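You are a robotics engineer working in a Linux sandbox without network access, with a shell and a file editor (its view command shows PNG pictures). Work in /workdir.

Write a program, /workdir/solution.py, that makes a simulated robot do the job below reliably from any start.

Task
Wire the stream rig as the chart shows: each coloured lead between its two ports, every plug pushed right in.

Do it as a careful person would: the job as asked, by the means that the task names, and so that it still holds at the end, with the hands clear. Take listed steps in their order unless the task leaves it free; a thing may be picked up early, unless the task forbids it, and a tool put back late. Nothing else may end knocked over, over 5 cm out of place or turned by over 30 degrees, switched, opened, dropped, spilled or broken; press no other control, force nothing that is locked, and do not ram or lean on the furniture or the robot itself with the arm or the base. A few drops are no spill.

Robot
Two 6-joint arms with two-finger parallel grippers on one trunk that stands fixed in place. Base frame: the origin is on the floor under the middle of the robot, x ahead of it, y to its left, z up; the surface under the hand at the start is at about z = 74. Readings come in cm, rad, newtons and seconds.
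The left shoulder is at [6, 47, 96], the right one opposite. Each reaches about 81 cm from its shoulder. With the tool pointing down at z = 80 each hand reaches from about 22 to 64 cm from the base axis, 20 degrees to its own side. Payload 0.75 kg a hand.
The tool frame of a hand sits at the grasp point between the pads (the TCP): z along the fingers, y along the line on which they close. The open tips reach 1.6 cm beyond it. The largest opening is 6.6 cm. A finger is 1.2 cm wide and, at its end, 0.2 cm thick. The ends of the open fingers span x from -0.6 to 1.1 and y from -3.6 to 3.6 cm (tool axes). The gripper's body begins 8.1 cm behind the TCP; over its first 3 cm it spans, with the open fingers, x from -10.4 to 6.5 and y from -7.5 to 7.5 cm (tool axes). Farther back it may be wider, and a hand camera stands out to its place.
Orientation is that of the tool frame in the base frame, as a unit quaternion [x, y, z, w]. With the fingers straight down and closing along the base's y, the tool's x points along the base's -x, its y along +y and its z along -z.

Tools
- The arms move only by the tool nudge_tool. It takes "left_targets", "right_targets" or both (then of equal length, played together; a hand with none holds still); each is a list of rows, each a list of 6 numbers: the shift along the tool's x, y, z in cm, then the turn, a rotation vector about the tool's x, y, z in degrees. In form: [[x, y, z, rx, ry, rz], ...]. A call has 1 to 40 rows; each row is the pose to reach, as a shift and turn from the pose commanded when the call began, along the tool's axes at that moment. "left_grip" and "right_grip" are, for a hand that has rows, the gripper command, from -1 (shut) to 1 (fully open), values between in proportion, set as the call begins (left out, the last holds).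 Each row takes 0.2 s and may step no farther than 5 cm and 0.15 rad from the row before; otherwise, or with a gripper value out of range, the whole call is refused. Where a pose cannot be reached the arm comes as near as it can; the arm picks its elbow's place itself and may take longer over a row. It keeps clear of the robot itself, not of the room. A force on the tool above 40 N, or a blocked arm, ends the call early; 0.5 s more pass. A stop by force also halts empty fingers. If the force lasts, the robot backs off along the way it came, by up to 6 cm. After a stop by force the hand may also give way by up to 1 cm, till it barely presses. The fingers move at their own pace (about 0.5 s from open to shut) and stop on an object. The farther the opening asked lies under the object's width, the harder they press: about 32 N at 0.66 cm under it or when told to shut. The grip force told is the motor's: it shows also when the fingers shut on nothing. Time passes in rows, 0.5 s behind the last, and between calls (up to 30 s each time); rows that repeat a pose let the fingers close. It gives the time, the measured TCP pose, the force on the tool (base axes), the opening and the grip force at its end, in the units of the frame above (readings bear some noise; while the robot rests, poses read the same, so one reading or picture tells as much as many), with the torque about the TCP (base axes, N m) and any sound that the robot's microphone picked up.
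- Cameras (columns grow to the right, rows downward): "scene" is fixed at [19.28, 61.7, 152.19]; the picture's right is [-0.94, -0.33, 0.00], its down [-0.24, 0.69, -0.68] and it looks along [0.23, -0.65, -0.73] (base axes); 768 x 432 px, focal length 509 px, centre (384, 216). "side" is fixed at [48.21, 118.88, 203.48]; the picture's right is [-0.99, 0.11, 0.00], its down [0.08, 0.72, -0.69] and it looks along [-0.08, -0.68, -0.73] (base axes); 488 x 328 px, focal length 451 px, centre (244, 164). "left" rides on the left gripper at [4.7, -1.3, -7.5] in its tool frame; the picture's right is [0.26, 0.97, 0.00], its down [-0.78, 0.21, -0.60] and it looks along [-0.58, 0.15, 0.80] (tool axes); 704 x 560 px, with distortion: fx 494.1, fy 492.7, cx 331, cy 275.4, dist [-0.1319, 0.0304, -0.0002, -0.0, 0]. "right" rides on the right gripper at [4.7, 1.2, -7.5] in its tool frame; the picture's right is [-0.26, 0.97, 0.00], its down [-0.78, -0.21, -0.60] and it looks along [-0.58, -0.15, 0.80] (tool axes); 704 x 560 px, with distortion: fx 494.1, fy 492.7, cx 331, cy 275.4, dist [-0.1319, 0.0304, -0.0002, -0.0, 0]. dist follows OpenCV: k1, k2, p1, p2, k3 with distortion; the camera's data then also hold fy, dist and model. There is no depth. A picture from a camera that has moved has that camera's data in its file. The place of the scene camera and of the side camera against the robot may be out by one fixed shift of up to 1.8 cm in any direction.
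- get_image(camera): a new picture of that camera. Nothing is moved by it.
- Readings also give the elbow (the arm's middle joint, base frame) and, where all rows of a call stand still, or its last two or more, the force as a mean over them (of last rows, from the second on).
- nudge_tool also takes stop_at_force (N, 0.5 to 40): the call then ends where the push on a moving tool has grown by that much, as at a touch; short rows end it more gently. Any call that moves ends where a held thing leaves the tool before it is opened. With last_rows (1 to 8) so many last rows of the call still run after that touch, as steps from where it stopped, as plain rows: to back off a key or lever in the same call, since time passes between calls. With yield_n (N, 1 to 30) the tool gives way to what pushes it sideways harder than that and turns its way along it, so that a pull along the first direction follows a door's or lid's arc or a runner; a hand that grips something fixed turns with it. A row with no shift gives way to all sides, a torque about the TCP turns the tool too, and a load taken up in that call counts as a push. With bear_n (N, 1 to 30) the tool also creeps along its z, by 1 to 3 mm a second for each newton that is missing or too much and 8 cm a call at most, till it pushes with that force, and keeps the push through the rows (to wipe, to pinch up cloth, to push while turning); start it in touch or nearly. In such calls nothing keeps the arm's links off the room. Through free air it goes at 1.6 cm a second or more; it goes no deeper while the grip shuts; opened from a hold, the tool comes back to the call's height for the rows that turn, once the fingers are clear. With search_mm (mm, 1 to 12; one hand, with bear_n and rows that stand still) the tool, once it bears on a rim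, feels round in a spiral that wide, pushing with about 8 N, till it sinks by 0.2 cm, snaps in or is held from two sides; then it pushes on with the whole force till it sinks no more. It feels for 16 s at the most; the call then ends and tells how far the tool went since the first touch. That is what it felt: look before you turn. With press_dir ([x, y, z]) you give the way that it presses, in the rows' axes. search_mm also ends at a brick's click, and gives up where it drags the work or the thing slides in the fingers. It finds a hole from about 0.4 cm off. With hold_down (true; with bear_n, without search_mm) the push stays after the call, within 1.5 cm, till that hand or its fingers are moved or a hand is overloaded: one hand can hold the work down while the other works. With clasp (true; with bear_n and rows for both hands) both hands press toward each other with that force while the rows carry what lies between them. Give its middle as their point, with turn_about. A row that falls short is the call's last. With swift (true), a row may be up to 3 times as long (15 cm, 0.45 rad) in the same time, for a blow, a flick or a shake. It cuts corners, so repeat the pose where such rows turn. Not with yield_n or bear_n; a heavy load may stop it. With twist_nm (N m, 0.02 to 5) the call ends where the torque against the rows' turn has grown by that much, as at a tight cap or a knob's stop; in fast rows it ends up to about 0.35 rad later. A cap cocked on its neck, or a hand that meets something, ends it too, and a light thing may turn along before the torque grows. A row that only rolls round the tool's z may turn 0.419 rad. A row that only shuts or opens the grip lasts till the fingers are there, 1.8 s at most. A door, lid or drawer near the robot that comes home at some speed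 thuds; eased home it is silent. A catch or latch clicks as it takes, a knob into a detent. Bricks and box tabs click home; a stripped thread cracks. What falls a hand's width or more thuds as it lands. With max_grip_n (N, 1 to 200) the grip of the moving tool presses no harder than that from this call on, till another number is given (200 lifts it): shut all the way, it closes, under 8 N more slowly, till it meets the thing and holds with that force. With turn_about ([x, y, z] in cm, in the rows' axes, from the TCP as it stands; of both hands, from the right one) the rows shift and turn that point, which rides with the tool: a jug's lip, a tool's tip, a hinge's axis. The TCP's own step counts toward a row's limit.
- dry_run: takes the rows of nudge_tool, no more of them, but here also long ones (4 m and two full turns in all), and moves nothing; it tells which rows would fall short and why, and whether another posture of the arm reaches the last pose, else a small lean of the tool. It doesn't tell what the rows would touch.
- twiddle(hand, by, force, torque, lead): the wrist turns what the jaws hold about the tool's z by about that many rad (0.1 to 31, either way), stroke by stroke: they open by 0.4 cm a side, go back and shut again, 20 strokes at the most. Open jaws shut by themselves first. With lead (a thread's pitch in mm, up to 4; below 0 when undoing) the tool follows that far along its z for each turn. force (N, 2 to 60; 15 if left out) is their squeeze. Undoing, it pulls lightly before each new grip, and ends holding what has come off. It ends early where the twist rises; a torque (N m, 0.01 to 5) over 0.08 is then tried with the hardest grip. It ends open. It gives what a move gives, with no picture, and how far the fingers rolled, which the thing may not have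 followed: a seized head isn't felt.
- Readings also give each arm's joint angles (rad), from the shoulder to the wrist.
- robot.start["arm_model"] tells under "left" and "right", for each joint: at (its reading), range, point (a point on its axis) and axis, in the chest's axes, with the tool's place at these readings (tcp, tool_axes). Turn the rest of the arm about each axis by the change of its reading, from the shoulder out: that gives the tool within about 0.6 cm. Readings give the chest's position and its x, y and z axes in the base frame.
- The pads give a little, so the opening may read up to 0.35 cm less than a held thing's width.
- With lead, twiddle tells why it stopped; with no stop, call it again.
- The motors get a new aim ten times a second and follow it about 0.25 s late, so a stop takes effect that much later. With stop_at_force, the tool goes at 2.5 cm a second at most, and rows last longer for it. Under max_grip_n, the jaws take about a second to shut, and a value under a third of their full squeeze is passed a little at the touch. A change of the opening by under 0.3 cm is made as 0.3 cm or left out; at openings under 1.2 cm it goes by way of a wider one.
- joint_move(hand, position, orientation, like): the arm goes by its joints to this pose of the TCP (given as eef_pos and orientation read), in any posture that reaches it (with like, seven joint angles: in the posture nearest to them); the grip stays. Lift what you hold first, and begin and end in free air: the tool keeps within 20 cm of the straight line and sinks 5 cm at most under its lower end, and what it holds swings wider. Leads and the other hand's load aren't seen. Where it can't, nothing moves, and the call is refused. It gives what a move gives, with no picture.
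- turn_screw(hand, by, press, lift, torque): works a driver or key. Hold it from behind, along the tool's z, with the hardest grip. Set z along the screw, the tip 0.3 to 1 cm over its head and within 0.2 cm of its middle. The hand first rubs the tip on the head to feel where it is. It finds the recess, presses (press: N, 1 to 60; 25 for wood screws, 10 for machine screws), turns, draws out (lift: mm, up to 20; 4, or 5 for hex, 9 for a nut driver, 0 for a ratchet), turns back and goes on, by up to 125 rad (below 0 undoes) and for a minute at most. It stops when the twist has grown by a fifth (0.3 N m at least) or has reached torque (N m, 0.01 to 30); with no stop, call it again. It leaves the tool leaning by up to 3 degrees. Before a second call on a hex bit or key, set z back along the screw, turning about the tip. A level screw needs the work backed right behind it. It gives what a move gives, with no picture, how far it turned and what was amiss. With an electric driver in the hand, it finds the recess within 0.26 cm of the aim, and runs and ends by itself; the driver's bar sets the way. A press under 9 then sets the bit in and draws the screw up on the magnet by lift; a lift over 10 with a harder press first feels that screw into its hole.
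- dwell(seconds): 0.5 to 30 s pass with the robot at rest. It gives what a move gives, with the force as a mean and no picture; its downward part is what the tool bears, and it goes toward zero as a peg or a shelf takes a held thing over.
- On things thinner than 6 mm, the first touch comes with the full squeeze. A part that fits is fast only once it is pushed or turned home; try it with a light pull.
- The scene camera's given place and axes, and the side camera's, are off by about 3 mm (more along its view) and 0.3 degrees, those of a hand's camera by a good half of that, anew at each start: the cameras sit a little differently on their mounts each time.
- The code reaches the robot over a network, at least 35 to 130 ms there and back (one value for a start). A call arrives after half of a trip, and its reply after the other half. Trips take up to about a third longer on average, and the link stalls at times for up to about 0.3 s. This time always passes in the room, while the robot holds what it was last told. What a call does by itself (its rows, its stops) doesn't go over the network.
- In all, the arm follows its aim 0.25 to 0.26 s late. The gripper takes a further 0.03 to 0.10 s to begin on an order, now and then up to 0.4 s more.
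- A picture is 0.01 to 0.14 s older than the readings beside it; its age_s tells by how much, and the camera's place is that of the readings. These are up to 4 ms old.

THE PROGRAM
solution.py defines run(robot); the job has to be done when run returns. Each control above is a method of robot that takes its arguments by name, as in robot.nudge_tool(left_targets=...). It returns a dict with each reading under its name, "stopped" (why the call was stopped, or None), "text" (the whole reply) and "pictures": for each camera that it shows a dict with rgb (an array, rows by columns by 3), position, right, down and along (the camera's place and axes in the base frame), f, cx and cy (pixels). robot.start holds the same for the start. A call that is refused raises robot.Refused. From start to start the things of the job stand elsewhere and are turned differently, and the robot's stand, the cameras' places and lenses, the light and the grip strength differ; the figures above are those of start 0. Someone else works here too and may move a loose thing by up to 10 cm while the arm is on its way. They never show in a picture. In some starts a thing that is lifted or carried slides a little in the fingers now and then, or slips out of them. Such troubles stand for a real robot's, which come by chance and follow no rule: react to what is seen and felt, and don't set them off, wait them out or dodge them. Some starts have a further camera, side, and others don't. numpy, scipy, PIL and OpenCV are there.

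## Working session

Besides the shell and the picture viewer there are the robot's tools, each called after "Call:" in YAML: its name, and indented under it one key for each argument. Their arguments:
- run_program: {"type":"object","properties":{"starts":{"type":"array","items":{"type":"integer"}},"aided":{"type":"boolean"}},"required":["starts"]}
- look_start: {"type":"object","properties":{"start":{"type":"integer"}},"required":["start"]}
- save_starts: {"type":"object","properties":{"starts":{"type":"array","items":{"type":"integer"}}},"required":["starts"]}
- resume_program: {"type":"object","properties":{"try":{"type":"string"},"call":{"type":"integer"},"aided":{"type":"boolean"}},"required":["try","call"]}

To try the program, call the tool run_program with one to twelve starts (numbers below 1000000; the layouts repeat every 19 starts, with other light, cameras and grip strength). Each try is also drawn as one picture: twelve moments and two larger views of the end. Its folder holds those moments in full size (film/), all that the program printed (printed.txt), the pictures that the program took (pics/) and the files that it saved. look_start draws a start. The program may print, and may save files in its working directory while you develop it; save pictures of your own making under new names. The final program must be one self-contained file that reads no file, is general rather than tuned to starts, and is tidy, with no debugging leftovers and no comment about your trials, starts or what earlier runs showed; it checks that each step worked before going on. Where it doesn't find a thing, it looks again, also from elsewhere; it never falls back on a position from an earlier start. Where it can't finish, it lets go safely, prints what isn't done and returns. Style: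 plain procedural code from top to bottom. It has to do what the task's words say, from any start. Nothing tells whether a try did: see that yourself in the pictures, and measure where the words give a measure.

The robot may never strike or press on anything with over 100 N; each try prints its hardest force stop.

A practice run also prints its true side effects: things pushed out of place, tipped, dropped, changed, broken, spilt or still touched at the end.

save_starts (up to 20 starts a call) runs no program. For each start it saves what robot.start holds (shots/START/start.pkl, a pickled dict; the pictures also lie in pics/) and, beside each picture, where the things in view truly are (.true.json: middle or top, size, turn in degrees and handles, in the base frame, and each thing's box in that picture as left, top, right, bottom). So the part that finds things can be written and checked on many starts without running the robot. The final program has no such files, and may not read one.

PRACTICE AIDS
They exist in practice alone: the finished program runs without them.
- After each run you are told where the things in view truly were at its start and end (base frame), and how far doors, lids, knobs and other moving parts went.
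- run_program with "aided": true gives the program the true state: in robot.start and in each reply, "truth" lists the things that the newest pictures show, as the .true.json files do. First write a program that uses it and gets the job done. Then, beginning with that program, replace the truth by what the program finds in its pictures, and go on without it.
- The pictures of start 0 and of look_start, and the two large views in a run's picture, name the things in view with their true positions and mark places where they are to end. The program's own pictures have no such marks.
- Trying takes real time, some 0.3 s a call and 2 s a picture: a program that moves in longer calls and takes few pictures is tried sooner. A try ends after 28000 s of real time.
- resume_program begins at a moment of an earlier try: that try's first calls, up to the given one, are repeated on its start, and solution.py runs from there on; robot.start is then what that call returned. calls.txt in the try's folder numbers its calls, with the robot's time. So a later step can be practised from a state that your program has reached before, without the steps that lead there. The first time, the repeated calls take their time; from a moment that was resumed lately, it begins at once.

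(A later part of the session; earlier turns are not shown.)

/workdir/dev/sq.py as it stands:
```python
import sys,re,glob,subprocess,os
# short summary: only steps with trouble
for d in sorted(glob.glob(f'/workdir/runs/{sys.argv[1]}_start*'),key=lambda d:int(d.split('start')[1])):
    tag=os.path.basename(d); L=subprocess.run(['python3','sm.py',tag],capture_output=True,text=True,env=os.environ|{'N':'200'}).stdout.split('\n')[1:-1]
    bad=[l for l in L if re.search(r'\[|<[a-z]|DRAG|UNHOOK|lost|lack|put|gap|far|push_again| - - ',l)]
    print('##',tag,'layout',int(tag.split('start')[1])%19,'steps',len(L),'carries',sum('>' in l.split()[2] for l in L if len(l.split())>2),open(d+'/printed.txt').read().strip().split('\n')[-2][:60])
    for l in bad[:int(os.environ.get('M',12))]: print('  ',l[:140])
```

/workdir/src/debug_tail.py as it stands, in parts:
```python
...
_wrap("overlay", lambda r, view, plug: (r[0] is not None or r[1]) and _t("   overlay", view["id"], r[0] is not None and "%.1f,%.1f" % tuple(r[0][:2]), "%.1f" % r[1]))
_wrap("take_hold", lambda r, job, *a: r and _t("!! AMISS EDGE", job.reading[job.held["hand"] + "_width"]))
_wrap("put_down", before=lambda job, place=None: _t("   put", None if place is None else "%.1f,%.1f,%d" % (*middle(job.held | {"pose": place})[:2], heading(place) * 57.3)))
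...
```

Call:
run_program:
  starts: [95,119,121,85,124,87,126,93,75,127,84,79]

```text
start 95: the program ran to its end; ended at 1291 s after 879 calls; force stops 0; side effects: none; picture: runs/051_start95/film.png
truly, at the start (base frame, cm): blue lead middle [37.8, 27.3, 74.3]; blue plug middle [48.5, 27.7, 74.7], turned -102.0 degrees; blue plug middle [47.5, 22.6, 74.7], turned -102.0 degrees; red lead middle [40.6, 9.6, 74.4]; red plug middle [48.3, 16.6, 74.5], turned -61.0 degrees; red plug middle [50.5, 11.9, 74.5], turned -60.0 degrees; black lead middle [33.3, 8.4, 74.6]; black plug middle [40.7, 15.9, 74.6], turned -58.0 degrees; black plug middle [42.4, 11.4, 74.7], turned -51.0 degrees; purple lead middle [34.3, 6.1, 74.5]; purple plug middle [43.9, 2.6, 74.6], turned -126.0 degrees; purple plug middle [41.9, -1.0, 74.6], turned -119.0 degrees; yellow lead middle [39.6, -10.1, 74.3]; yellow plug middle [49.6, -6.9, 74.7], turned -86.0 degrees; yellow plug middle [49.9, -12.1, 74.7], turned -86.0 degrees; orange lead middle [36.6, -17.0, 74.3]
truly, at the end (base frame, cm): blue lead middle [43.8, 27.3, 76.3]; blue plug middle [52.6, 37.2, 78.0], turned -90.0 degrees; blue plug middle [52.6, 16.4, 78.0], turned -90.0 degrees; red lead middle [43.7, 12.0, 76.8]; red plug middle [52.2, 22.4, 78.0], turned -89.0 degrees; red plug middle [52.2, 1.6, 77.9], turned -90.0 degrees; black lead middle [42.5, 29.8, 76.4]; black plug middle [52.2, 32.8, 78.0], turned -90.0 degrees; black plug middle [52.2, 26.8, 78.0], turned -90.0 degrees; purple lead middle [42.4, -5.7, 76.2]; purple plug middle [52.2, -2.8, 78.0], turned -90.0 degrees; purple plug middle [52.2, -8.8, 78.0], turned -90.0 degrees; yellow lead middle [42.7, 9.0, 76.1]; yellow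 plug middle [52.6, 12.0, 78.0], turned -90.0 degrees; yellow plug middle [52.6, 6.0, 78.0], turned -90.0 degrees; orange lead middle [43.3, -24.7, 76.6]
Every plug was seen to be home in its port.
real 1494s cpu 178s pics 139 rss 321

start 119: the program ran to its end; ended at 1183 s after 823 calls; force stops 0; side effects: none; picture: runs/051_start119/film.png
truly, at the start (base frame, cm): blue lead middle [41.0, 30.8, 74.3]; blue plug middle [49.5, 37.4, 74.7], turned -66.0 degrees; blue plug middle [51.6, 32.6, 74.7], turned -66.0 degrees; red lead middle [37.6, 22.9, 74.3]; red plug middle [47.2, 26.8, 74.5], turned -82.0 degrees; red plug middle [47.8, 21.6, 74.5], turned -83.0 degrees; black lead middle [41.2, 10.0, 74.4]; black plug middle [50.6, 15.6, 74.6], turned -70.0 degrees; black plug middle [50.7, 10.4, 74.6], turned -68.0 degrees; purple lead middle [38.9, 3.4, 74.5]; purple plug middle [49.2, 4.2, 74.5], turned -101.0 degrees; purple plug middle [48.5, -1.0, 74.5], turned -99.0 degrees; yellow lead middle [38.0, -7.1, 74.3]; yellow plug middle [48.2, -4.6, 74.7], turned -90.0 degrees; yellow plug middle [48.1, -9.8, 74.7], turned -90.0 degrees; orange lead middle [29.2, -21.2, 74.3]
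truly, at the end (base frame, cm): blue lead middle [43.7, 26.9, 76.2]; blue plug middle [52.6, 37.2, 78.0], turned -89.0 degrees; blue plug middle [52.5, 16.5, 78.0], turned -91.0 degrees; red lead middle [43.8, 12.1, 76.5]; red plug middle [52.2, 22.4, 78.0], turned -89.0 degrees; red plug middle [52.2, 1.6, 78.0], turned -90.0 degrees; black lead middle [42.5, 29.7, 76.2]; black plug middle [52.1, 32.8, 78.0], turned -90.0 degrees; black plug middle [52.2, 26.8, 78.0], turned -90.0 degrees; purple lead middle [42.4, -5.7, 76.2]; purple plug middle [52.2, -2.8, 78.0], turned -90.0 degrees; purple plug middle [52.2, -8.8, 78.0], turned -90.0 degrees; yellow lead middle [42.7, 9.0, 76.3]; yellow plug middle [52.6, 12.0, 78.0], turned -90.0 degrees; yellow plug middle [52.6, 6.0, 78.0], turned -90.0 degrees; orange lead middle [43.3, -25.0, 76.4]
Setback: the left hand can't reach [-1.6 -0.4  5.1].
Setback: a finger landed on something beside the green plug.
Every plug was seen to be home in its port.
real 1441s cpu 154s pics 131 rss 284

start 121: the program ran to its end; ended at 978 s after 689 calls; force stops 0; side effects: none; picture: runs/051_start121/film.png
truly, at the start (base frame, cm): blue lead middle [29.9, 28.8, 74.3]; blue plug middle [40.5, 30.0, 74.7], turned -98.0 degrees; blue plug middle [39.8, 24.8, 74.7], turned -98.0 degrees; red lead middle [36.7, 16.8, 74.3]; red plug middle [46.9, 18.9, 74.5], turned -93.0 degrees; red plug middle [46.6, 13.7, 74.5], turned -93.0 degrees; black lead middle [33.7, 8.2, 74.3]; black plug middle [43.9, 9.5, 74.6], turned -98.0 degrees; black plug middle [43.2, 4.3, 74.6], turned -98.0 degrees; purple lead middle [34.0, 0.0, 74.4]; purple plug middle [44.2, -2.5, 74.5], turned -118.0 degrees; purple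 plug middle [41.3, -7.7, 74.6], turned -122.0 degrees; yellow lead middle [40.0, -8.3, 74.3]; yellow plug middle [50.4, -9.3, 74.7], turned -111.0 degrees; yellow plug middle [48.6, -14.2, 74.7], turned -110.0 degrees; orange lead middle [32.4, -23.7, 74.3]
truly, at the end (base frame, cm): blue lead middle [43.8, 21.8, 76.0]; blue plug middle [52.6, 32.1, 78.0], turned -89.0 degrees; blue plug middle [52.6, 11.4, 78.0], turned -91.0 degrees; red lead middle [43.9, 7.0, 76.2]; red plug middle [52.2, 17.4, 78.0], turned -89.0 degrees; red plug middle [52.2, -3.4, 78.0], turned -91.0 degrees; black lead middle [42.5, 24.8, 76.3]; black plug middle [52.2, 27.8, 78.0], turned -90.0 degrees; black plug middle [52.2, 21.8, 78.0], turned -90.0 degrees; purple lead middle [42.4, -10.8, 76.2]; purple plug middle [52.2, -7.8, 78.1], turned -89.0 degrees; purple plug middle [52.2, -13.8, 78.0], turned -90.0 degrees; yellow lead middle [42.7, 4.2, 76.1]; yellow plug middle [52.6, 7.0, 78.0], turned -90.0 degrees; yellow plug middle [52.6, 1.0, 78.0], turned -90.0 degrees; orange lead middle [43.3, -29.9, 76.5]
Every plug was seen to be home in its port.
real 1206s cpu 127s pics 110 rss 286

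start 85: the program ran to its end; ended at 1071 s after 752 calls; force stops 1, the hardest at 40 N; side effects: none; picture: runs/051_start85/film.png
truly, at the start (base frame, cm): blue lead middle [33.6, 20.3, 74.3]; blue plug middle [41.9, 27.0, 74.7], turned -65.0 degrees; blue plug middle [44.1, 22.3, 74.7], turned -65.0 degrees; red lead middle [32.9, 10.0, 74.3]; red plug middle [41.2, 16.2, 74.5], turned -68.0 degrees; red plug middle [43.1, 11.3, 74.5], turned -68.0 degrees; black lead middle [35.6, -2.1, 74.3]; black plug middle [43.8, 4.0, 74.6], turned -67.0 degrees; black plug middle [45.7, -0.8, 74.6], turned -71.0 degrees; purple lead middle [31.5, -7.6, 74.4]; purple plug middle [41.4, -7.5, 74.6], turned -103.0 degrees; purple plug middle [41.6, -10.3, 74.5], turned -95.0 degrees; yellow lead middle [35.1, -15.0, 74.3]; yellow plug middle [45.5, -16.8, 74.7], turned -113.0 degrees; yellow plug middle [43.1, -21.4, 74.7], turned -114.0 degrees; orange lead middle [27.6, -34.9, 74.3]
truly, at the end (base frame, cm): blue lead middle [38.8, 16.8, 76.1]; blue plug middle [47.6, 27.2, 78.0], turned -89.0 degrees; blue plug middle [47.6, 6.4, 78.0], turned -90.0 degrees; red lead middle [38.7, 2.0, 76.8]; red plug middle [47.2, 12.4, 77.9], turned -90.0 degrees; red plug middle [47.2, -8.4, 78.0], turned -90.0 degrees; black lead middle [37.5, 19.8, 76.5]; black plug middle [47.2, 22.8, 78.0], turned -90.0 degrees; black plug middle [47.2, 16.8, 78.0], turned -90.0 degrees; purple lead middle [37.3, -15.9, 76.2]; purple plug middle [47.2, -12.8, 77.9], turned -90.0 degrees; purple plug middle [47.2, -18.8, 78.0], turned -90.0 degrees; yellow lead middle [37.7, -1.0, 76.1]; yellow plug middle [47.6, 2.0, 78.0], turned -90.0 degrees; yellow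 plug middle [47.6, -4.0, 78.0], turned -90.0 degrees; orange lead middle [40.7, -33.0, 77.3]
Setback: a finger landed on something beside the purple plug.
Setback: stopped in row 4 (right hand): the force on the tool passed its limit at 40 N (the readings are from after the stop); the commanded pose is now the measured one.
Setback: the green plug sits badly in the fingers.
Every plug was seen to be home in its port.
real 1303s cpu 139s pics 118 rss 285

start 124: the program ran to its end; ended at 1094 s after 768 calls; force stops 0; side effects: none; picture: runs/051_start124/film.png
truly, at the start (base frame, cm): blue lead middle [32.1, 33.0, 74.3]; blue plug middle [42.6, 30.6, 74.7], turned -117.0 degrees; blue plug middle [40.2, 26.0, 74.7], turned -117.0 degrees; red lead middle [31.1, 19.9, 74.3]; red plug middle [41.4, 18.3, 74.5], turned -113.0 degrees; red plug middle [39.3, 13.6, 74.5], turned -113.0 degrees; black lead middle [31.2, 4.7, 74.4]; black plug middle [40.9, 8.0, 74.7], turned -86.0 degrees; black plug middle [41.2, 2.8, 74.6], turned -86.0 degrees; purple lead middle [41.2, 7.8, 74.3]; purple plug middle [51.5, 7.3, 74.5], turned -107.0 degrees; purple plug middle [50.0, 2.3, 74.5], turned -107.0 degrees; yellow lead middle [40.3, -11.4, 74.3]; yellow plug middle [48.2, -4.7, 74.7], turned -64.0 degrees; yellow plug middle [50.5, -9.3, 74.7], turned -64.0 degrees; orange lead middle [36.5, -26.5, 74.3]
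truly, at the end (base frame, cm): blue lead middle [43.9, 22.0, 76.0]; blue plug middle [52.6, 32.2, 78.0], turned -89.0 degrees; blue plug middle [52.6, 11.4, 78.0], turned -90.0 degrees; red lead middle [43.7, 7.1, 76.8]; red plug middle [52.2, 17.4, 78.0], turned -90.0 degrees; red plug middle [52.2, -3.3, 78.0], turned -92.0 degrees; black lead middle [42.5, 24.7, 76.2]; black plug middle [52.1, 27.8, 78.0], turned -90.0 degrees; black plug middle [52.1, 21.8, 78.0], turned -89.0 degrees; purple lead middle [42.3, -10.8, 76.3]; purple plug middle [52.2, -7.8, 78.0], turned -90.0 degrees; purple plug middle [52.2, -13.8, 78.0], turned -90.0 degrees; yellow lead middle [42.7, 3.9, 76.1]; yellow plug middle [52.6, 7.0, 78.0], turned -90.0 degrees; yellow plug middle [52.6, 1.0, 78.0], turned -90.0 degrees; orange lead middle [43.3, -30.0, 76.4]
Setback: stopped in row 6 (left hand): the held thing left the tool; the commanded pose is now the measured one.
Every plug was seen to be home in its port.
real 1352s cpu 143s pics 122 rss 294

start 87: the program ran to its end; ended at 1109 s after 766 calls; force stops 0; side effects: none; picture: runs/051_start87/film.png
truly, at the start (base frame, cm): blue lead middle [35.9, 26.0, 74.3]; blue plug middle [43.9, 33.2, 74.7], turned -62.0 degrees; blue plug middle [46.1, 28.5, 74.7], turned -61.0 degrees; red lead middle [32.3, 18.9, 74.4]; red plug middle [41.9, 22.7, 74.6], turned -83.0 degrees; red plug middle [42.7, 17.4, 74.5], turned -85.0 degrees; black lead middle [37.6, 6.5, 74.3]; black plug middle [46.5, 11.3, 74.6], turned -76.0 degrees; black plug middle [47.8, 6.3, 74.6], turned -76.0 degrees; purple lead middle [39.7, -0.7, 74.3]; purple plug middle [50.0, 0.8, 74.5], turned -97.0 degrees; purple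 plug middle [49.4, -4.4, 74.5], turned -97.0 degrees; yellow lead middle [39.9, -13.7, 74.3]; yellow plug middle [49.5, -9.4, 74.7], turned -80.0 degrees; yellow plug middle [50.4, -14.6, 74.7], turned -80.0 degrees; orange lead middle [28.4, -17.0, 74.3]
truly, at the end (base frame, cm): blue lead middle [43.7, 21.6, 76.5]; blue plug middle [52.6, 32.2, 78.0], turned -90.0 degrees; blue plug middle [52.6, 11.4, 78.0], turned -90.0 degrees; red lead middle [43.7, 7.0, 77.0]; red plug middle [52.2, 17.4, 78.1], turned -88.0 degrees; red plug middle [52.2, -3.4, 78.0], turned -91.0 degrees; black lead middle [42.5, 24.7, 76.2]; black plug middle [52.2, 27.8, 78.0], turned -90.0 degrees; black plug middle [52.2, 21.8, 78.0], turned -90.0 degrees; purple lead middle [42.3, -10.8, 76.3]; purple plug middle [52.2, -7.8, 78.0], turned -90.0 degrees; purple plug middle [52.1, -13.8, 78.0], turned -90.0 degrees; yellow lead middle [42.6, 4.0, 76.8]; yellow plug middle [52.6, 7.0, 78.0], turned -90.0 degrees; yellow plug middle [52.6, 1.0, 78.0], turned -90.0 degrees; orange lead middle [43.3, -30.1, 76.3]
Setback: <lambda>() got an unexpected keyword argument 'lift'.
, in push_again
    take_hold(job, hand, plug, tilt, (0.55, 0.55), lift=0.2 if job.pushes[port, len(job.gaps)] % 2 else 0.5)
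    ~~~~~~~~~^^^^^^^^^^^^^^^^^^^^^^^^^^^^^^^^^^^^^^^^^^^^^^^^^^^^^^^^^^^^^^^^^^^^^^^^^^^^^^^^^^^^^^^^^^^^^^^
  File "solution.py", line 2059, in g
    if after: after(r, *a, **k)
              ~~~~~^^^^^^^^^^^^
TypeError: <lambda>() got an unexpected keyword argument 'lift'

Every plug was seen to be home in its port.
real 1351s cpu 139s pics 122 rss 284

start 126: the program ran to its end; ended at 1535 s after 1074 calls; force stops 0; side effects: none; picture: runs/051_start126/film.png
truly, at the start (base frame, cm): blue lead middle [35.1, 38.5, 74.3]; blue plug middle [45.5, 40.7, 74.7], turned -92.0 degrees; blue plug middle [45.3, 35.5, 74.7], turned -92.0 degrees; red lead middle [36.7, 22.5, 74.4]; red plug middle [46.2, 27.0, 74.5], turned -79.0 degrees; red plug middle [46.9, 21.9, 74.5], turned -78.0 degrees; black lead middle [38.8, 16.2, 74.4]; black plug middle [48.8, 14.6, 74.6], turned -113.0 degrees; black plug middle [47.2, 10.3, 74.6], turned -112.0 degrees; purple lead middle [34.9, -0.3, 74.3]; purple plug middle [44.1, 4.5, 74.5], turned -77.0 degrees; purple plug middle [45.3, -0.5, 74.5], turned -77.0 degrees; yellow lead middle [36.4, -8.2, 74.3]; yellow plug middle [46.7, -6.5, 74.7], turned -95.0 degrees; yellow plug middle [46.2, -11.7, 74.7], turned -95.0 degrees; orange lead middle [38.8, -16.0, 74.3]
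truly, at the end (base frame, cm): blue lead middle [43.9, 25.2, 77.4]; blue plug middle [52.6, 37.2, 78.0], turned -89.0 degrees; blue plug middle [52.5, 16.4, 78.0], turned -89.0 degrees; red lead middle [46.1, 11.8, 78.3]; red plug middle [52.2, 22.4, 78.0], turned 90.0 degrees; red plug middle [52.2, 1.7, 78.0], turned -91.0 degrees; black lead middle [42.4, 29.7, 76.7]; black plug middle [52.2, 32.8, 78.0], turned -90.0 degrees; black plug middle [52.2, 26.8, 77.9], turned -90.0 degrees; purple lead middle [42.3, -5.8, 76.3]; purple plug middle [52.2, -2.8, 78.0], turned -90.0 degrees; purple plug middle [52.2, -8.8, 78.0], turned -90.0 degrees; yellow lead middle [42.7, 9.0, 76.2]; yellow plug middle [52.6, 12.0, 78.0], turned -90.0 degrees; yellow plug middle [52.6, 6.0, 78.0], turned -90.0 degrees; orange lead middle [43.3, -25.0, 76.4]
Setback: stopped in row 4 (left hand): the held thing left the tool; the commanded pose is now the measured one.
Setback: <lambda>() got an unexpected keyword argument 'lift'.
, in push_again
    take_hold(job, hand, plug, tilt, (0.55, 0.55), lift=0.2 if job.pushes[port, len(job.gaps)] % 2 else 0.5)
    ~~~~~~~~~^^^^^^^^^^^^^^^^^^^^^^^^^^^^^^^^^^^^^^^^^^^^^^^^^^^^^^^^^^^^^^^^^^^^^^^^^^^^^^^^^^^^^^^^^^^^^^^
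  File "solution.py", line 2059, in g
    if after: after(r, *a, **k)
              ~~~~~^^^^^^^^^^^^
TypeError: <lambda>() got an unexpected keyword argument 'lift'

Setback: <lambda>() got an unexpected keyword argument 'lift'.
, in push_again
    take_hold(job, hand, plug, tilt, (0.55, 0.55), lift=0.2 if job.pushes[port, len(job.gaps)] % 2 else 0.5)
    ~~~~~~~~~^^^^^^^^^^^^^^^^^^^^^^^^^^^^^^^^^^^^^^^^^^^^^^^^^^^^^^^^^^^^^^^^^^^^^^^^^^^^^^^^^^^^^^^^^^^^^^^
  File "solution.py", line 2059, in g
    if after: after(r, *a, **k)
              ~~~~~^^^^^^^^^^^^
TypeError: <lambda>() got an unexpected keyword argument 'lift'

Setback: stopped in row 5 (left hand): the held thing left the tool; the commanded pose is now the measured one.
Setback: <lambda>() got an unexpected keyword argument 'lift'.
, in push_again
    take_hold(job, hand, plug, tilt, (0.55, 0.55), lift=0.2 if job.pushes[port, len(job.gaps)] % 2 else 0.5)
    ~~~~~~~~~^^^^^^^^^^^^^^^^^^^^^^^^^^^^^^^^^^^^^^^^^^^^^^^^^^^^^^^^^^^^^^^^^^^^^^^^^^^^^^^^^^^^^^^^^^^^^^^
  File "solution.py", line 2059, in g
    if after: after(r, *a, **k)
              ~~~~~^^^^^^^^^^^^
TypeError: <lambda>() got an unexpected keyword argument 'lift'

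Every plug was seen to be home in its port.
real 1733s cpu 191s pics 169 rss 333

start 93: the program ran to its end; ended at 1003 s after 660 calls; force stops 0; side effects: none; picture: runs/051_start93/film.png
truly, at the start (base frame, cm): blue lead middle [41.1, 33.5, 74.3]; blue plug middle [48.9, 40.8, 74.7], turned -61.0 degrees; blue plug middle [51.4, 36.2, 74.7], turned -61.0 degrees; red lead middle [31.7, 26.9, 74.3]; red plug middle [42.1, 27.0, 74.5], turned -102.0 degrees; red plug middle [40.9, 22.0, 74.5], turned -104.0 degrees; black lead middle [33.8, 12.7, 74.3]; black plug middle [43.2, 16.6, 74.6], turned -83.0 degrees; black plug middle [43.9, 11.4, 74.6], turned -83.0 degrees; purple lead middle [39.0, 4.3, 74.3]; purple plug middle [48.9, 7.3, 74.5], turned -87.0 degrees; purple plug middle [49.2, 2.1, 74.5], turned -87.0 degrees; yellow lead middle [38.2, -13.8, 74.3]; yellow plug middle [45.5, -6.4, 74.7], turned -59.0 degrees; yellow plug middle [48.2, -10.8, 74.7], turned -59.0 degrees; orange lead middle [39.1, -24.6, 74.3]
truly, at the end (base frame, cm): blue lead middle [43.7, 26.7, 76.5]; blue plug middle [52.6, 37.2, 78.0], turned -90.0 degrees; blue plug middle [52.6, 16.4, 78.0], turned -90.0 degrees; red lead middle [43.7, 11.9, 76.7]; red plug middle [52.1, 22.3, 78.1], turned -87.0 degrees; red plug middle [52.2, 1.7, 77.9], turned -91.0 degrees; black lead middle [42.5, 29.8, 76.4]; black plug middle [52.2, 32.8, 78.0], turned -90.0 degrees; black plug middle [52.2, 26.8, 78.0], turned -90.0 degrees; purple lead middle [42.3, -5.8, 76.2]; purple plug middle [52.2, -2.8, 78.0], turned -90.0 degrees; purple plug middle [52.2, -8.8, 77.9], turned -90.0 degrees; yellow lead middle [42.7, 8.8, 76.1]; yellow plug middle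 [52.5, 12.0, 78.0], turned -89.0 degrees; yellow plug middle [52.6, 6.0, 78.0], turned -90.0 degrees; orange lead middle [43.3, -24.5, 76.5]
Every plug was seen to be home in its port.
real 1206s cpu 125s pics 106 rss 303

start 75: the program ran to its end; ended at 1039 s after 742 calls; force stops 0; side effects: none; picture: runs/051_start75/film.png
truly, at the start (base frame, cm): blue lead middle [35.9, 40.1, 74.3]; blue plug middle [46.6, 39.0, 74.7], turned -110.0 degrees; blue plug middle [44.8, 34.1, 74.7], turned -110.0 degrees; red lead middle [38.3, 21.3, 74.3]; red plug middle [47.1, 25.9, 74.5], turned -80.0 degrees; red plug middle [49.0, 21.1, 74.5], turned -78.0 degrees; black lead middle [36.7, 17.1, 74.5]; black plug middle [46.6, 14.5, 74.6], turned -119.0 degrees; black plug middle [44.0, 10.0, 74.6], turned -119.0 degrees; purple lead middle [37.5, 7.0, 74.3]; purple plug middle [47.5, 4.4, 74.5], turned -119.0 degrees; purple plug middle [45.0, -0.2, 74.5], turned -119.0 degrees; yellow lead middle [36.9, -3.2, 74.3]; yellow plug middle [47.1, -5.4, 74.7], turned -117.0 degrees; yellow plug middle [44.8, -10.1, 74.7], turned -117.0 degrees; orange lead middle [38.9, -19.7, 74.3]
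truly, at the end (base frame, cm): blue lead middle [43.7, 26.8, 76.4]; blue plug middle [52.6, 37.2, 78.0], turned -90.0 degrees; blue plug middle [52.6, 16.4, 78.0], turned -90.0 degrees; red lead middle [43.9, 12.1, 76.2]; red plug middle [52.2, 22.4, 78.0], turned -88.0 degrees; red plug middle [52.2, 1.6, 78.0], turned -90.0 degrees; black lead middle [42.4, 29.8, 76.4]; black plug middle [52.1, 32.8, 78.0], turned -90.0 degrees; black plug middle [52.1, 26.8, 78.0], turned -90.0 degrees; purple lead middle [42.2, -5.8, 76.6]; purple plug middle [52.2, -2.8, 78.0], turned -90.0 degrees; purple plug middle [52.2, -8.8, 78.0], turned -90.0 degrees; yellow lead middle [42.7, 9.0, 76.4]; yellow plug middle [52.6, 12.0, 78.0], turned -90.0 degrees; yellow plug middle [52.6, 6.0, 78.0], turned -90.0 degrees; orange lead middle [43.4, -24.8, 76.2]
Setback: <lambda>() got an unexpected keyword argument 'lift'.
, in push_again
    take_hold(job, hand, plug, tilt, (0.55, 0.55), lift=0.2 if job.pushes[port, len(job.gaps)] % 2 else 0.5)
    ~~~~~~~~~^^^^^^^^^^^^^^^^^^^^^^^^^^^^^^^^^^^^^^^^^^^^^^^^^^^^^^^^^^^^^^^^^^^^^^^^^^^^^^^^^^^^^^^^^^^^^^^
  File "solution.py", line 2059, in g
    if after: after(r, *a, **k)
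              ~~~~~^^^^^^^^^^^^
TypeError: <lambda>() got an unexpected keyword argument 'lift'

Every plug was seen to be home in its port.
real 1228s cpu 136s pics 118 rss 295

start 127: the program ran to its end; ended at 915 s after 631 calls; force stops 0; side effects: none; picture: runs/051_start127/film.png
truly, at the start (base frame, cm): blue lead middle [35.2, 26.7, 74.3]; blue plug middle [45.0, 31.0, 74.7], turned -80.0 degrees; blue plug middle [45.9, 25.9, 74.7], turned -80.0 degrees; red lead middle [28.5, 12.1, 74.3]; red plug middle [38.9, 12.5, 74.5], turned -103.0 degrees; red plug middle [37.7, 7.4, 74.5], turned -103.0 degrees; black lead middle [35.2, 0.6, 74.3]; black plug middle [44.4, 5.0, 74.6], turned -79.0 degrees; black plug middle [45.4, -0.1, 74.6], turned -79.0 degrees; purple lead middle [31.2, -14.6, 74.5]; purple plug middle [38.8, -7.4, 74.5], turned -59.0 degrees; purple plug middle [40.9, -11.6, 74.6], turned -57.0 degrees; yellow lead middle [31.9, -18.8, 74.3]; yellow plug middle [42.6, -17.6, 74.7], turned -96.0 degrees; yellow plug middle [41.0, -24.0, 74.7], turned -104.0 degrees; orange lead middle [25.5, -32.7, 74.3]
truly, at the end (base frame, cm): blue lead middle [38.9, 16.8, 76.1]; blue plug middle [47.6, 27.2, 78.0], turned -90.0 degrees; blue plug middle [47.6, 6.4, 78.0], turned -90.0 degrees; red lead middle [38.7, 2.1, 76.9]; red plug middle [47.2, 12.4, 78.0], turned -90.0 degrees; red plug middle [47.2, -8.4, 78.0], turned -90.0 degrees; black lead middle [37.6, 19.8, 76.2]; black plug middle [47.2, 22.8, 78.0], turned -90.0 degrees; black plug middle [47.2, 16.8, 78.0], turned -90.0 degrees; purple lead middle [37.4, -16.0, 76.1]; purple plug middle [47.2, -12.8, 78.0], turned -90.0 degrees; purple plug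 middle [47.2, -18.8, 78.0], turned -90.0 degrees; yellow lead middle [37.7, -0.8, 76.1]; yellow plug middle [47.6, 2.0, 78.0], turned -90.0 degrees; yellow plug middle [47.6, -4.0, 78.0], turned -90.0 degrees; orange lead middle [38.3, -35.0, 76.6]
Every plug was seen to be home in its port.
real 1110s cpu 125s pics 101 rss 293

start 84: the program ran to its end; ended at 1596 s after 1126 calls; force stops 1, the hardest at 43 N; side effects: none; picture: runs/051_start84/film.png
truly, at the start (base frame, cm): blue lead middle [35.4, 29.9, 74.3]; blue plug middle [46.1, 29.5, 74.7], turned -106.0 degrees; blue plug middle [44.7, 24.6, 74.7], turned -106.0 degrees; red lead middle [34.2, 11.9, 74.3]; red plug middle [43.3, 16.7, 74.5], turned -75.0 degrees; red plug middle [44.6, 11.6, 74.5], turned -75.0 degrees; black lead middle [26.0, 2.8, 74.4]; black plug middle [34.9, 8.2, 74.6], turned -72.0 degrees; black plug middle [35.9, 3.5, 74.7], turned -70.0 degrees; purple lead middle [36.0, 3.6, 74.3]; purple plug middle [46.0, 6.7, 74.5], turned -87.0 degrees; purple plug middle [46.2, 1.5, 74.5], turned -87.0 degrees; yellow lead middle [33.9, -16.8, 74.3]; yellow plug middle [42.2, -10.3, 74.7], turned -66.0 degrees; yellow plug middle [44.3, -15.1, 74.7], turned -66.0 degrees; orange lead middle [31.6, -24.3, 74.3]
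truly, at the end (base frame, cm): blue lead middle [38.8, 22.1, 76.2]; blue plug middle [47.6, 32.2, 78.0], turned -89.0 degrees; blue plug middle [47.6, 11.5, 78.0], turned -92.0 degrees; red lead middle [38.6, 7.4, 77.1]; red plug middle [47.2, 17.3, 78.0], turned -87.0 degrees; red plug middle [47.2, -3.3, 78.0], turned -92.0 degrees; black plug middle [47.2, 27.8, 78.0], turned -90.0 degrees; black plug middle [47.2, 21.8, 78.1], turned -90.0 degrees; purple lead middle [37.4, -10.8, 76.1]; purple plug middle [47.2, -7.8, 77.9], turned -90.0 degrees; purple plug middle [47.2, -13.8, 78.0], turned -90.0 degrees; yellow lead middle [43.3, 10.2, 77.7]; yellow plug middle [47.6, 7.0, 78.0], turned -90.0 degrees; yellow plug middle [47.6, 1.0, 78.0], turned -90.0 degrees; orange lead middle [38.3, -30.0, 76.5]; orange plug middle [48.1, -22.6, 78.0], turned -90.0 degrees
Setback: a finger landed on something beside the black plug.
Setback: <lambda>() got an unexpected keyword argument 'lift'.
, in push_again
    take_hold(job, hand, plug, tilt, (0.55, 0.55), lift=0.2 if job.pushes[port, len(job.gaps)] % 2 else 0.5)
    ~~~~~~~~~^^^^^^^^^^^^^^^^^^^^^^^^^^^^^^^^^^^^^^^^^^^^^^^^^^^^^^^^^^^^^^^^^^^^^^^^^^^^^^^^^^^^^^^^^^^^^^^
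  File "solution.py", line 2059, in g
    if after: after(r, *a, **k)
              ~~~~~^^^^^^^^^^^^
TypeError: <lambda>() got an unexpected keyword argument 'lift'

Setback: stopped in row 3 (left hand): the force on the tool passed its limit at 43 N (the readings are from after the stop); the commanded pose is now the measured one.
Setback: the yellow cable was not pinched properly.
Setback: the yellow cable was not pinched properly.
Setback: the yellow plug is not where it was seen.
Setback: <lambda>() got an unexpected keyword argument 'lift'.
, in push_again
    take_hold(job, hand, plug, tilt, (0.55, 0.55), lift=0.2 if job.pushes[port, len(job.gaps)] % 2 else 0.5)
    ~~~~~~~~~^^^^^^^^^^^^^^^^^^^^^^^^^^^^^^^^^^^^^^^^^^^^^^^^^^^^^^^^^^^^^^^^^^^^^^^^^^^^^^^^^^^^^^^^^^^^^^^
  File "solution.py", line 2059, in g
    if after: after(r, *a, **k)
              ~~~~~^^^^^^^^^^^^
TypeError: <lambda>() got an unexpected keyword argument 'lift'

Setback: the black cable was not pinched properly.
Setback: <lambda>() got an unexpected keyword argument 'lift'.
, in push_again
    take_hold(job, hand, plug, tilt, (0.55, 0.55), lift=0.2 if job.pushes[port, len(job.gaps)] % 2 else 0.5)
    ~~~~~~~~~^^^^^^^^^^^^^^^^^^^^^^^^^^^^^^^^^^^^^^^^^^^^^^^^^^^^^^^^^^^^^^^^^^^^^^^^^^^^^^^^^^^^^^^^^^^^^^^
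  File "solution.py", line 2059, in g
    if after: after(r, *a, **k)
              ~~~~~^^^^^^^^^^^^
TypeError: <lambda>() got an unexpected keyword argument 'lift'

Setback: the black cable was not pinched properly.
Every plug was seen to be home in its port.
real 1875s cpu 229s pics 197 rss 343

start 79: the program ran to its end; ended at 1386 s after 976 calls; force stops 1, the hardest at 40 N; side effects: none; picture: runs/051_start79/film.png
truly, at the start (base frame, cm): blue lead middle [34.9, 37.3, 74.3]; blue plug middle [45.3, 34.6, 74.7], turned -118.0 degrees; blue plug middle [42.8, 30.0, 74.7], turned -118.0 degrees; red lead middle [33.3, 17.5, 74.3]; red plug middle [43.5, 19.4, 74.5], turned -94.0 degrees; red plug middle [43.1, 14.2, 74.5], turned -94.0 degrees; black lead middle [26.1, 9.2, 74.4]; black plug middle [36.5, 10.1, 74.6], turned -100.0 degrees; black plug middle [35.1, 4.1, 74.7], turned -105.0 degrees; purple lead middle [36.1, 3.9, 74.3]; purple plug middle [46.5, 4.3, 74.5], turned -102.0 degrees; purple plug middle [45.4, -0.7, 74.5], turned -102.0 degrees; yellow lead middle [33.6, -4.3, 74.3]; yellow plug middle [43.8, -6.4, 74.7], turned -116.0 degrees; yellow plug middle [41.6, -11.1, 74.7], turned -116.0 degrees; orange lead middle [28.6, -20.6, 74.3]
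truly, at the end (base frame, cm): blue lead middle [38.7, 22.1, 76.6]; blue plug middle [47.6, 32.2, 78.0], turned -90.0 degrees; blue plug middle [47.6, 11.5, 78.0], turned -91.0 degrees; red lead middle [38.8, 7.1, 76.7]; red plug middle [47.2, 17.4, 77.9], turned -89.0 degrees; red plug middle [47.2, -3.3, 78.0], turned -90.0 degrees; black lead middle [37.6, 24.7, 75.9]; black plug middle [47.2, 27.8, 78.0], turned -89.0 degrees; black plug middle [47.2, 21.8, 78.0], turned -90.0 degrees; purple lead middle [37.4, -10.6, 76.0]; purple plug middle [47.2, -7.8, 77.9], turned -90.0 degrees; purple plug middle [47.2, -13.8, 77.9], turned -90.0 degrees; yellow lead middle [37.7, 4.0, 76.1]; yellow plug middle [47.6, 7.0, 78.0], turned -90.0 degrees; yellow plug middle [47.6, 1.0, 78.0], turned -90.0 degrees; orange lead middle [38.4, -29.9, 76.1]
Setback: a finger landed on something beside the green plug.
Setback: the red plug sits badly in the fingers.
Setback: the blue plug did not go into CONSOLE LAN.
Every plug was seen to be home in its port.
real 1658s cpu 176s pics 156 rss 294
```

```bash
cd /workdir; sed -i 's/_wrap("take_hold", lambda r, job, \*a: r and/_wrap("take_hold", lambda r, job, *a, **k: r and/' src/debug_tail.py; cd dev; M=40 python3 sq.py 051
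```

```text
## 051_start75 layout 18 steps 25 carries 8 Every plug was seen to be home in its port.
   435s black -22,18>-10 #9 R<K r
   548s Rr(-4.7,13.3,-19;0.98) #12 K<P,G<K l25 - + gap7=0.2
   599s push_again 7 0.19658836451515677 #12 K<P,G<K gap7=0.2 l40 [64:BUG Traceback (most recent call la] hplug, putNone <pop>
   615s push_again 7 0.20252718610432582 #12 K<P,G<K g0
   623s Rr(-9.0,0.4,-54;0.99) #13 K<P,G<K l25 - - +
   807s black -26,-11>-4 #17 K<P,G<K r
   916s black -26,-4>32 #20 P<K l
## 051_start79 layout 3 steps 28 carries 7 Every plug was seen to be home in its port.
   167s Gr(-13.2,-4.8,27;0.71) #3 P<K,Y<G r15 [24:a finger landed on something besid]
   223s black -28,13>28 #5 O<G,P<K l
   592s Kr(-2.5,27.3,8;0.59) #14 O<P,Y<R DRAG l
   629s Kr(-2.9,21.8,-18;0.96) #15 O<P,Y<R l15 put-10.0,24.8,-2
   860s Rr(-10.1,6.1,-44;0.98) #20 Y<R l30 - - - - - [104:sits badly in the fingers] putNone
   974s Rr(-8.1,2.3,-44;0.98) #21 Y<R l40 - - - - - - - +
   1209s Bl(-8.2,26.8,16;0.97) #24 K<B,R<B l10 - - - [139:did not go into CONSOLE LAN] putNone [139:stop 2 (left ]
   1271s Bl(-3.1,34.2,32;0.95) #25 K<B,R<B DRAG l
   1306s Bl(-13.6,31.9,60E;0.78) #26 K<B,R<B l30 put-10.0,34.9,29
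## 051_start84 layout 8 steps 45 carries 12 Every plug was seen to be home in its port.
   324s black -29,4>26 #7 O<R,P<K l
   762s Kl(-12.4,25.1,-0;0.76) #17 B<K,R<Y,Y<R l10 [80:a finger landed on something besid]
   780s Kl(-12.1,24.9,-5;0.94) #18 B<K,R<Y,Y<R l0 put-10.0,27.9,-2
   982s push_again 3 0.11372308283917476 #22 R<Y l15 [106:BUG Traceback (most recent call la] hplug, putNone <pop>
   1001s push_again 3 0.11069631202387253 #22 R<Y g0
   1009s Rl(-8.4,19.7,50;0.85) #23 R<Y l15 + [113:stop 3 (left ] <pop> g0 far6 g0 lack[yellow] g0
   1073s yellow -1,30>3 #24 K<Y,B<Y,R<Y,Y<B l [125:pinch]
   1097s yellow -1,30>3 #25 K<Y,B<Y,R<Y l <pop> [127:pinch] far1 g0 lack[black]
   1137s Yr(-7.7,14.9,-89;0.70) #26 B<K,Y<B,Y<R l15 put-6.0,10.4,-44 far2 gap2=0.26
   1170s Yr(-6.4,11.4,-55;0.97) #27 K<Y,B<K,B<Y,R<Y,Y<R [139:gone]
   1174s push_again 2 0.26133921173563107 #27 K<Y,B<K,B<Y,R<Y,Y<R gap2=0.24 l15 [140:BUG Traceback (most recent call la] hplug, putNone <pop>
   1188s push_again 2 0.23948525181774263 #27 K<Y,B<K,B<Y,R<Y,Y<R g0
   1321s black -22,31>32 #30 B<K l [158:pinch]
   1374s Kl(-5.2,27.9,-9;0.96) #32 B<K l10 + gap2=0.17 gap2=0.18
   1408s push_again 2 0.18363634710434157 #32 B<K gap2=0.19 l15 [171:BUG Traceback (most recent call la] hplug, putNone <pop>
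   1423s push_again 2 0.18503518186539805 #32 B<K g0
   1431s Kr(-3.6,21.1,-26;0.74) #33 K<R,B<K DRAG l lack[black] g0
   1481s Kr(-5.8,18.2,-28;0.00) #34 K<Y,B<K,R<K,lostKr DRAG l [183:pinch]
   1512s Kr(-2.2,15.8,-29;0.51) #35 K<Y,B<K,R<K DRAG l
## 051_start85 layout 9 steps 24 carries 6 Every plug was seen to be home in its port.
   164s Pr(-7.2,-2.4,-6;0.99) #3 K<P,G<O,O<Y r15 [24:a finger landed on something besid]
   426s black -19,4>26 #10 G<O,O<Y,P<R l
   877s Gr(-15.5,-29.7,-62;0.81) #20 ov 96 0.0,0.0 0.0 r15 - - [100:stop 4 (right] putNone
   939s Gr(-7.2,-26.9,-38;0.98) #21 O<G ov 103 4.3 r10 [104:sits badly in the fingers] putNone
   970s Gr(-7.7,-26.5,-40;0.97) #22 O<G DRAG r
## 051_start87 layout 11 steps 24 carries 7 Every plug was seen to be home in its port.
   462s black -22,8>-4 #9 B<R,O<Y r
   622s black -26,-5>18 #13 O<Y,P<K l
   911s Yl(-9.3,6.9,1;0.99) #19 R<Y l20 + gap4=0.17
   956s Yr(-9.4,-2.0,-44;0.98) #20 R<Y l30 + gap4=0.17 gap4=0.16
   1007s push_again 4 0.1551698287979938 #20 R<Y l15 [106:BUG Traceback (most recent call la] hplug, putNone <pop>
   1023s push_again 4 0.15189399037830634 #20 R<Y g0
## 051_start93 layout 17 steps 22 carries 7 Every plug was seen to be home in its port.
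   39s black -26,10>33 #0 l
   709s black -26,33>-4 #14 B<K l
   862s black -26,-5>32 #18 P<K l
   980s push_again 7 0.11909655693492487 #20 B<K
## 051_start95 layout 0 steps 28 carries 11 Every plug was seen to be home in its port.
   38s UNHOOK Pl(-9.8,0.8,-37;0.98) #0 K<P,P<K,P<R,R<K,R<P l15 put-9.6,7.9,30
   66s UNHOOK Kr(-12.0,10.3,34;0.92) #1 K<P,P<K,P<R,R<K ov 15 0.0,0.0 0.0 l15 put-9.8,2.6,-1
   96s UNHOOK Pr(-12.4,-3.3,-19;0.99) #2 K<P,P<K,P<R l15 put-9.1,4.8,-1
   125s black -27,3>33 #3 P<R l
   382s blue -23,27>18 #9 l lack[blue] g0 g0
   441s blue -31,18>18 #10 lostBl l
   793s Rr(-10.0,6.5,-41;0.97) #19 B<R,Y<R l25 - - +
   909s Pl(-9.2,-8.0,-0;0.99) #21 R<O,Y<O r30 - - - - +
## 051_start119 layout 5 steps 26 carries 8 Every plug was seen to be home in its port.
   38s UNHOOK Kr(-3.0,8.3,22;0.96) #0 K<P,P<K l25 put-3.6,-1.0,-21
   107s black -19,7>0 #2 O<P l
   272s black -26,-0>26 #6 O<P l
   426s Rr(-8.3,8.3,-41;0.98) #10 B<R,O<P l25 - - [53:can't reach [-1.6 -0.4 5.1]] putNone
   789s Pr(-6.9,-13.9,-25;0.98) #17 r15 - - +
   1063s Gr(-11.8,-25.0,-22;0.97) #23 O<G r15 [114:a finger landed on something besid]
   1081s Gr(-11.8,-26.4,-51;0.97) #24 O<G r15 put-10.0,-26.5,-25
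## 051_start121 layout 7 steps 21 carries 7 Every plug was seen to be home in its port.
   437s black -26,12>-4 #9 O<Y l
   599s black -26,-5>26 #13 O<Y,P<K l
   719s Rr(-9.1,5.7,1;0.99) #16 O<Y r35 - - +
## 051_start124 layout 10 steps 24 carries 8 Every plug was seen to be home in its port.
   300s black -29,8>-33 #6 P<K
   300s Kl(-12.8,11.0,5;0.94) #6 P<K l15 put-8.5,10.0,2
   328s black -26,12>-33 #7 P<K r
   411s Yl(-8.8,3.0,2;0.99) #9 G<P,O<K l25 <thud> [43:stop 6 (left ] putNone
   624s black -26,-34>-3 #14 G<P,O<K,Y<R r
   701s black -26,-4>18 #16 G<P,Y<R l
   822s Pl(-8.9,-12.7,-1;0.97) #19 G<P,Y<R r15 - - - +
   960s Rr(-11.7,7.5,5;0.98) #21 Y<R r30 - - +
## 051_start126 layout 12 steps 41 carries 11 Every plug was seen to be home in its port.
   38s UNHOOK Kl(-4.9,12.6,-23;0.94) #0 K<R,R<K l15 put-4.5,23.0,19
   265s black -21,17>18 #5 l
   304s Kl(-11.2,21.3,-11;0.92) #6 l10 <thud> [35:stop 4 (left ] putNone
   329s black -23,27>18 #7 l
   452s Rr(-9.5,0.3,-3;0.99) #10 l35 - - +
   1117s push_again 7 0.12094349697602882 #25 K<B,R<B l40 [114:BUG Traceback (most recent call la] hplug, putNone <pop>
   1133s push_again 3 0.13301850096086315 #25 K<B,R<B l15 [115:BUG Traceback (most recent call la] hplug, putNone <pop>
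   1150s push_again 11 0.1032307920027762 #25 K<B,R<B
   1158s push_again 7 0.11477486210159446 #25 K<B,R<B g0
   1227s push_again 3 0.1451732897152782 #26 R<B g0
   1235s Rl(-2.9,-3.1,27;0.88) #27 R<P DRAG r <pop> far7 g0
   1314s Rr(-12.2,14.8,35;0.76) #29 R<B l35 [136:stop 5 (left ] putNone
   1334s Rr(-12.3,15.8,37;0.85) #30 R<B l35 - - - +
   1458s push_again 0 0.14336458830324078 #31 R<B,Y<R l15 [154:BUG Traceback (most recent call la] hplug, putNone <pop>
   1472s push_again 0 0.15121048973398815 #31 R<B,Y<R g0
   1516s push_again 4 0.10411388349059174 #32 K<B,B<R
## 051_start127 layout 13 steps 20 carries 5 Every plug was seen to be home in its port.
   194s black -20,7>32 #4 R<B l
   704s Rr(-11.0,15.4,-13;0.98) #15 B<K,R<B l15 put-10.0,7.7,-6
```

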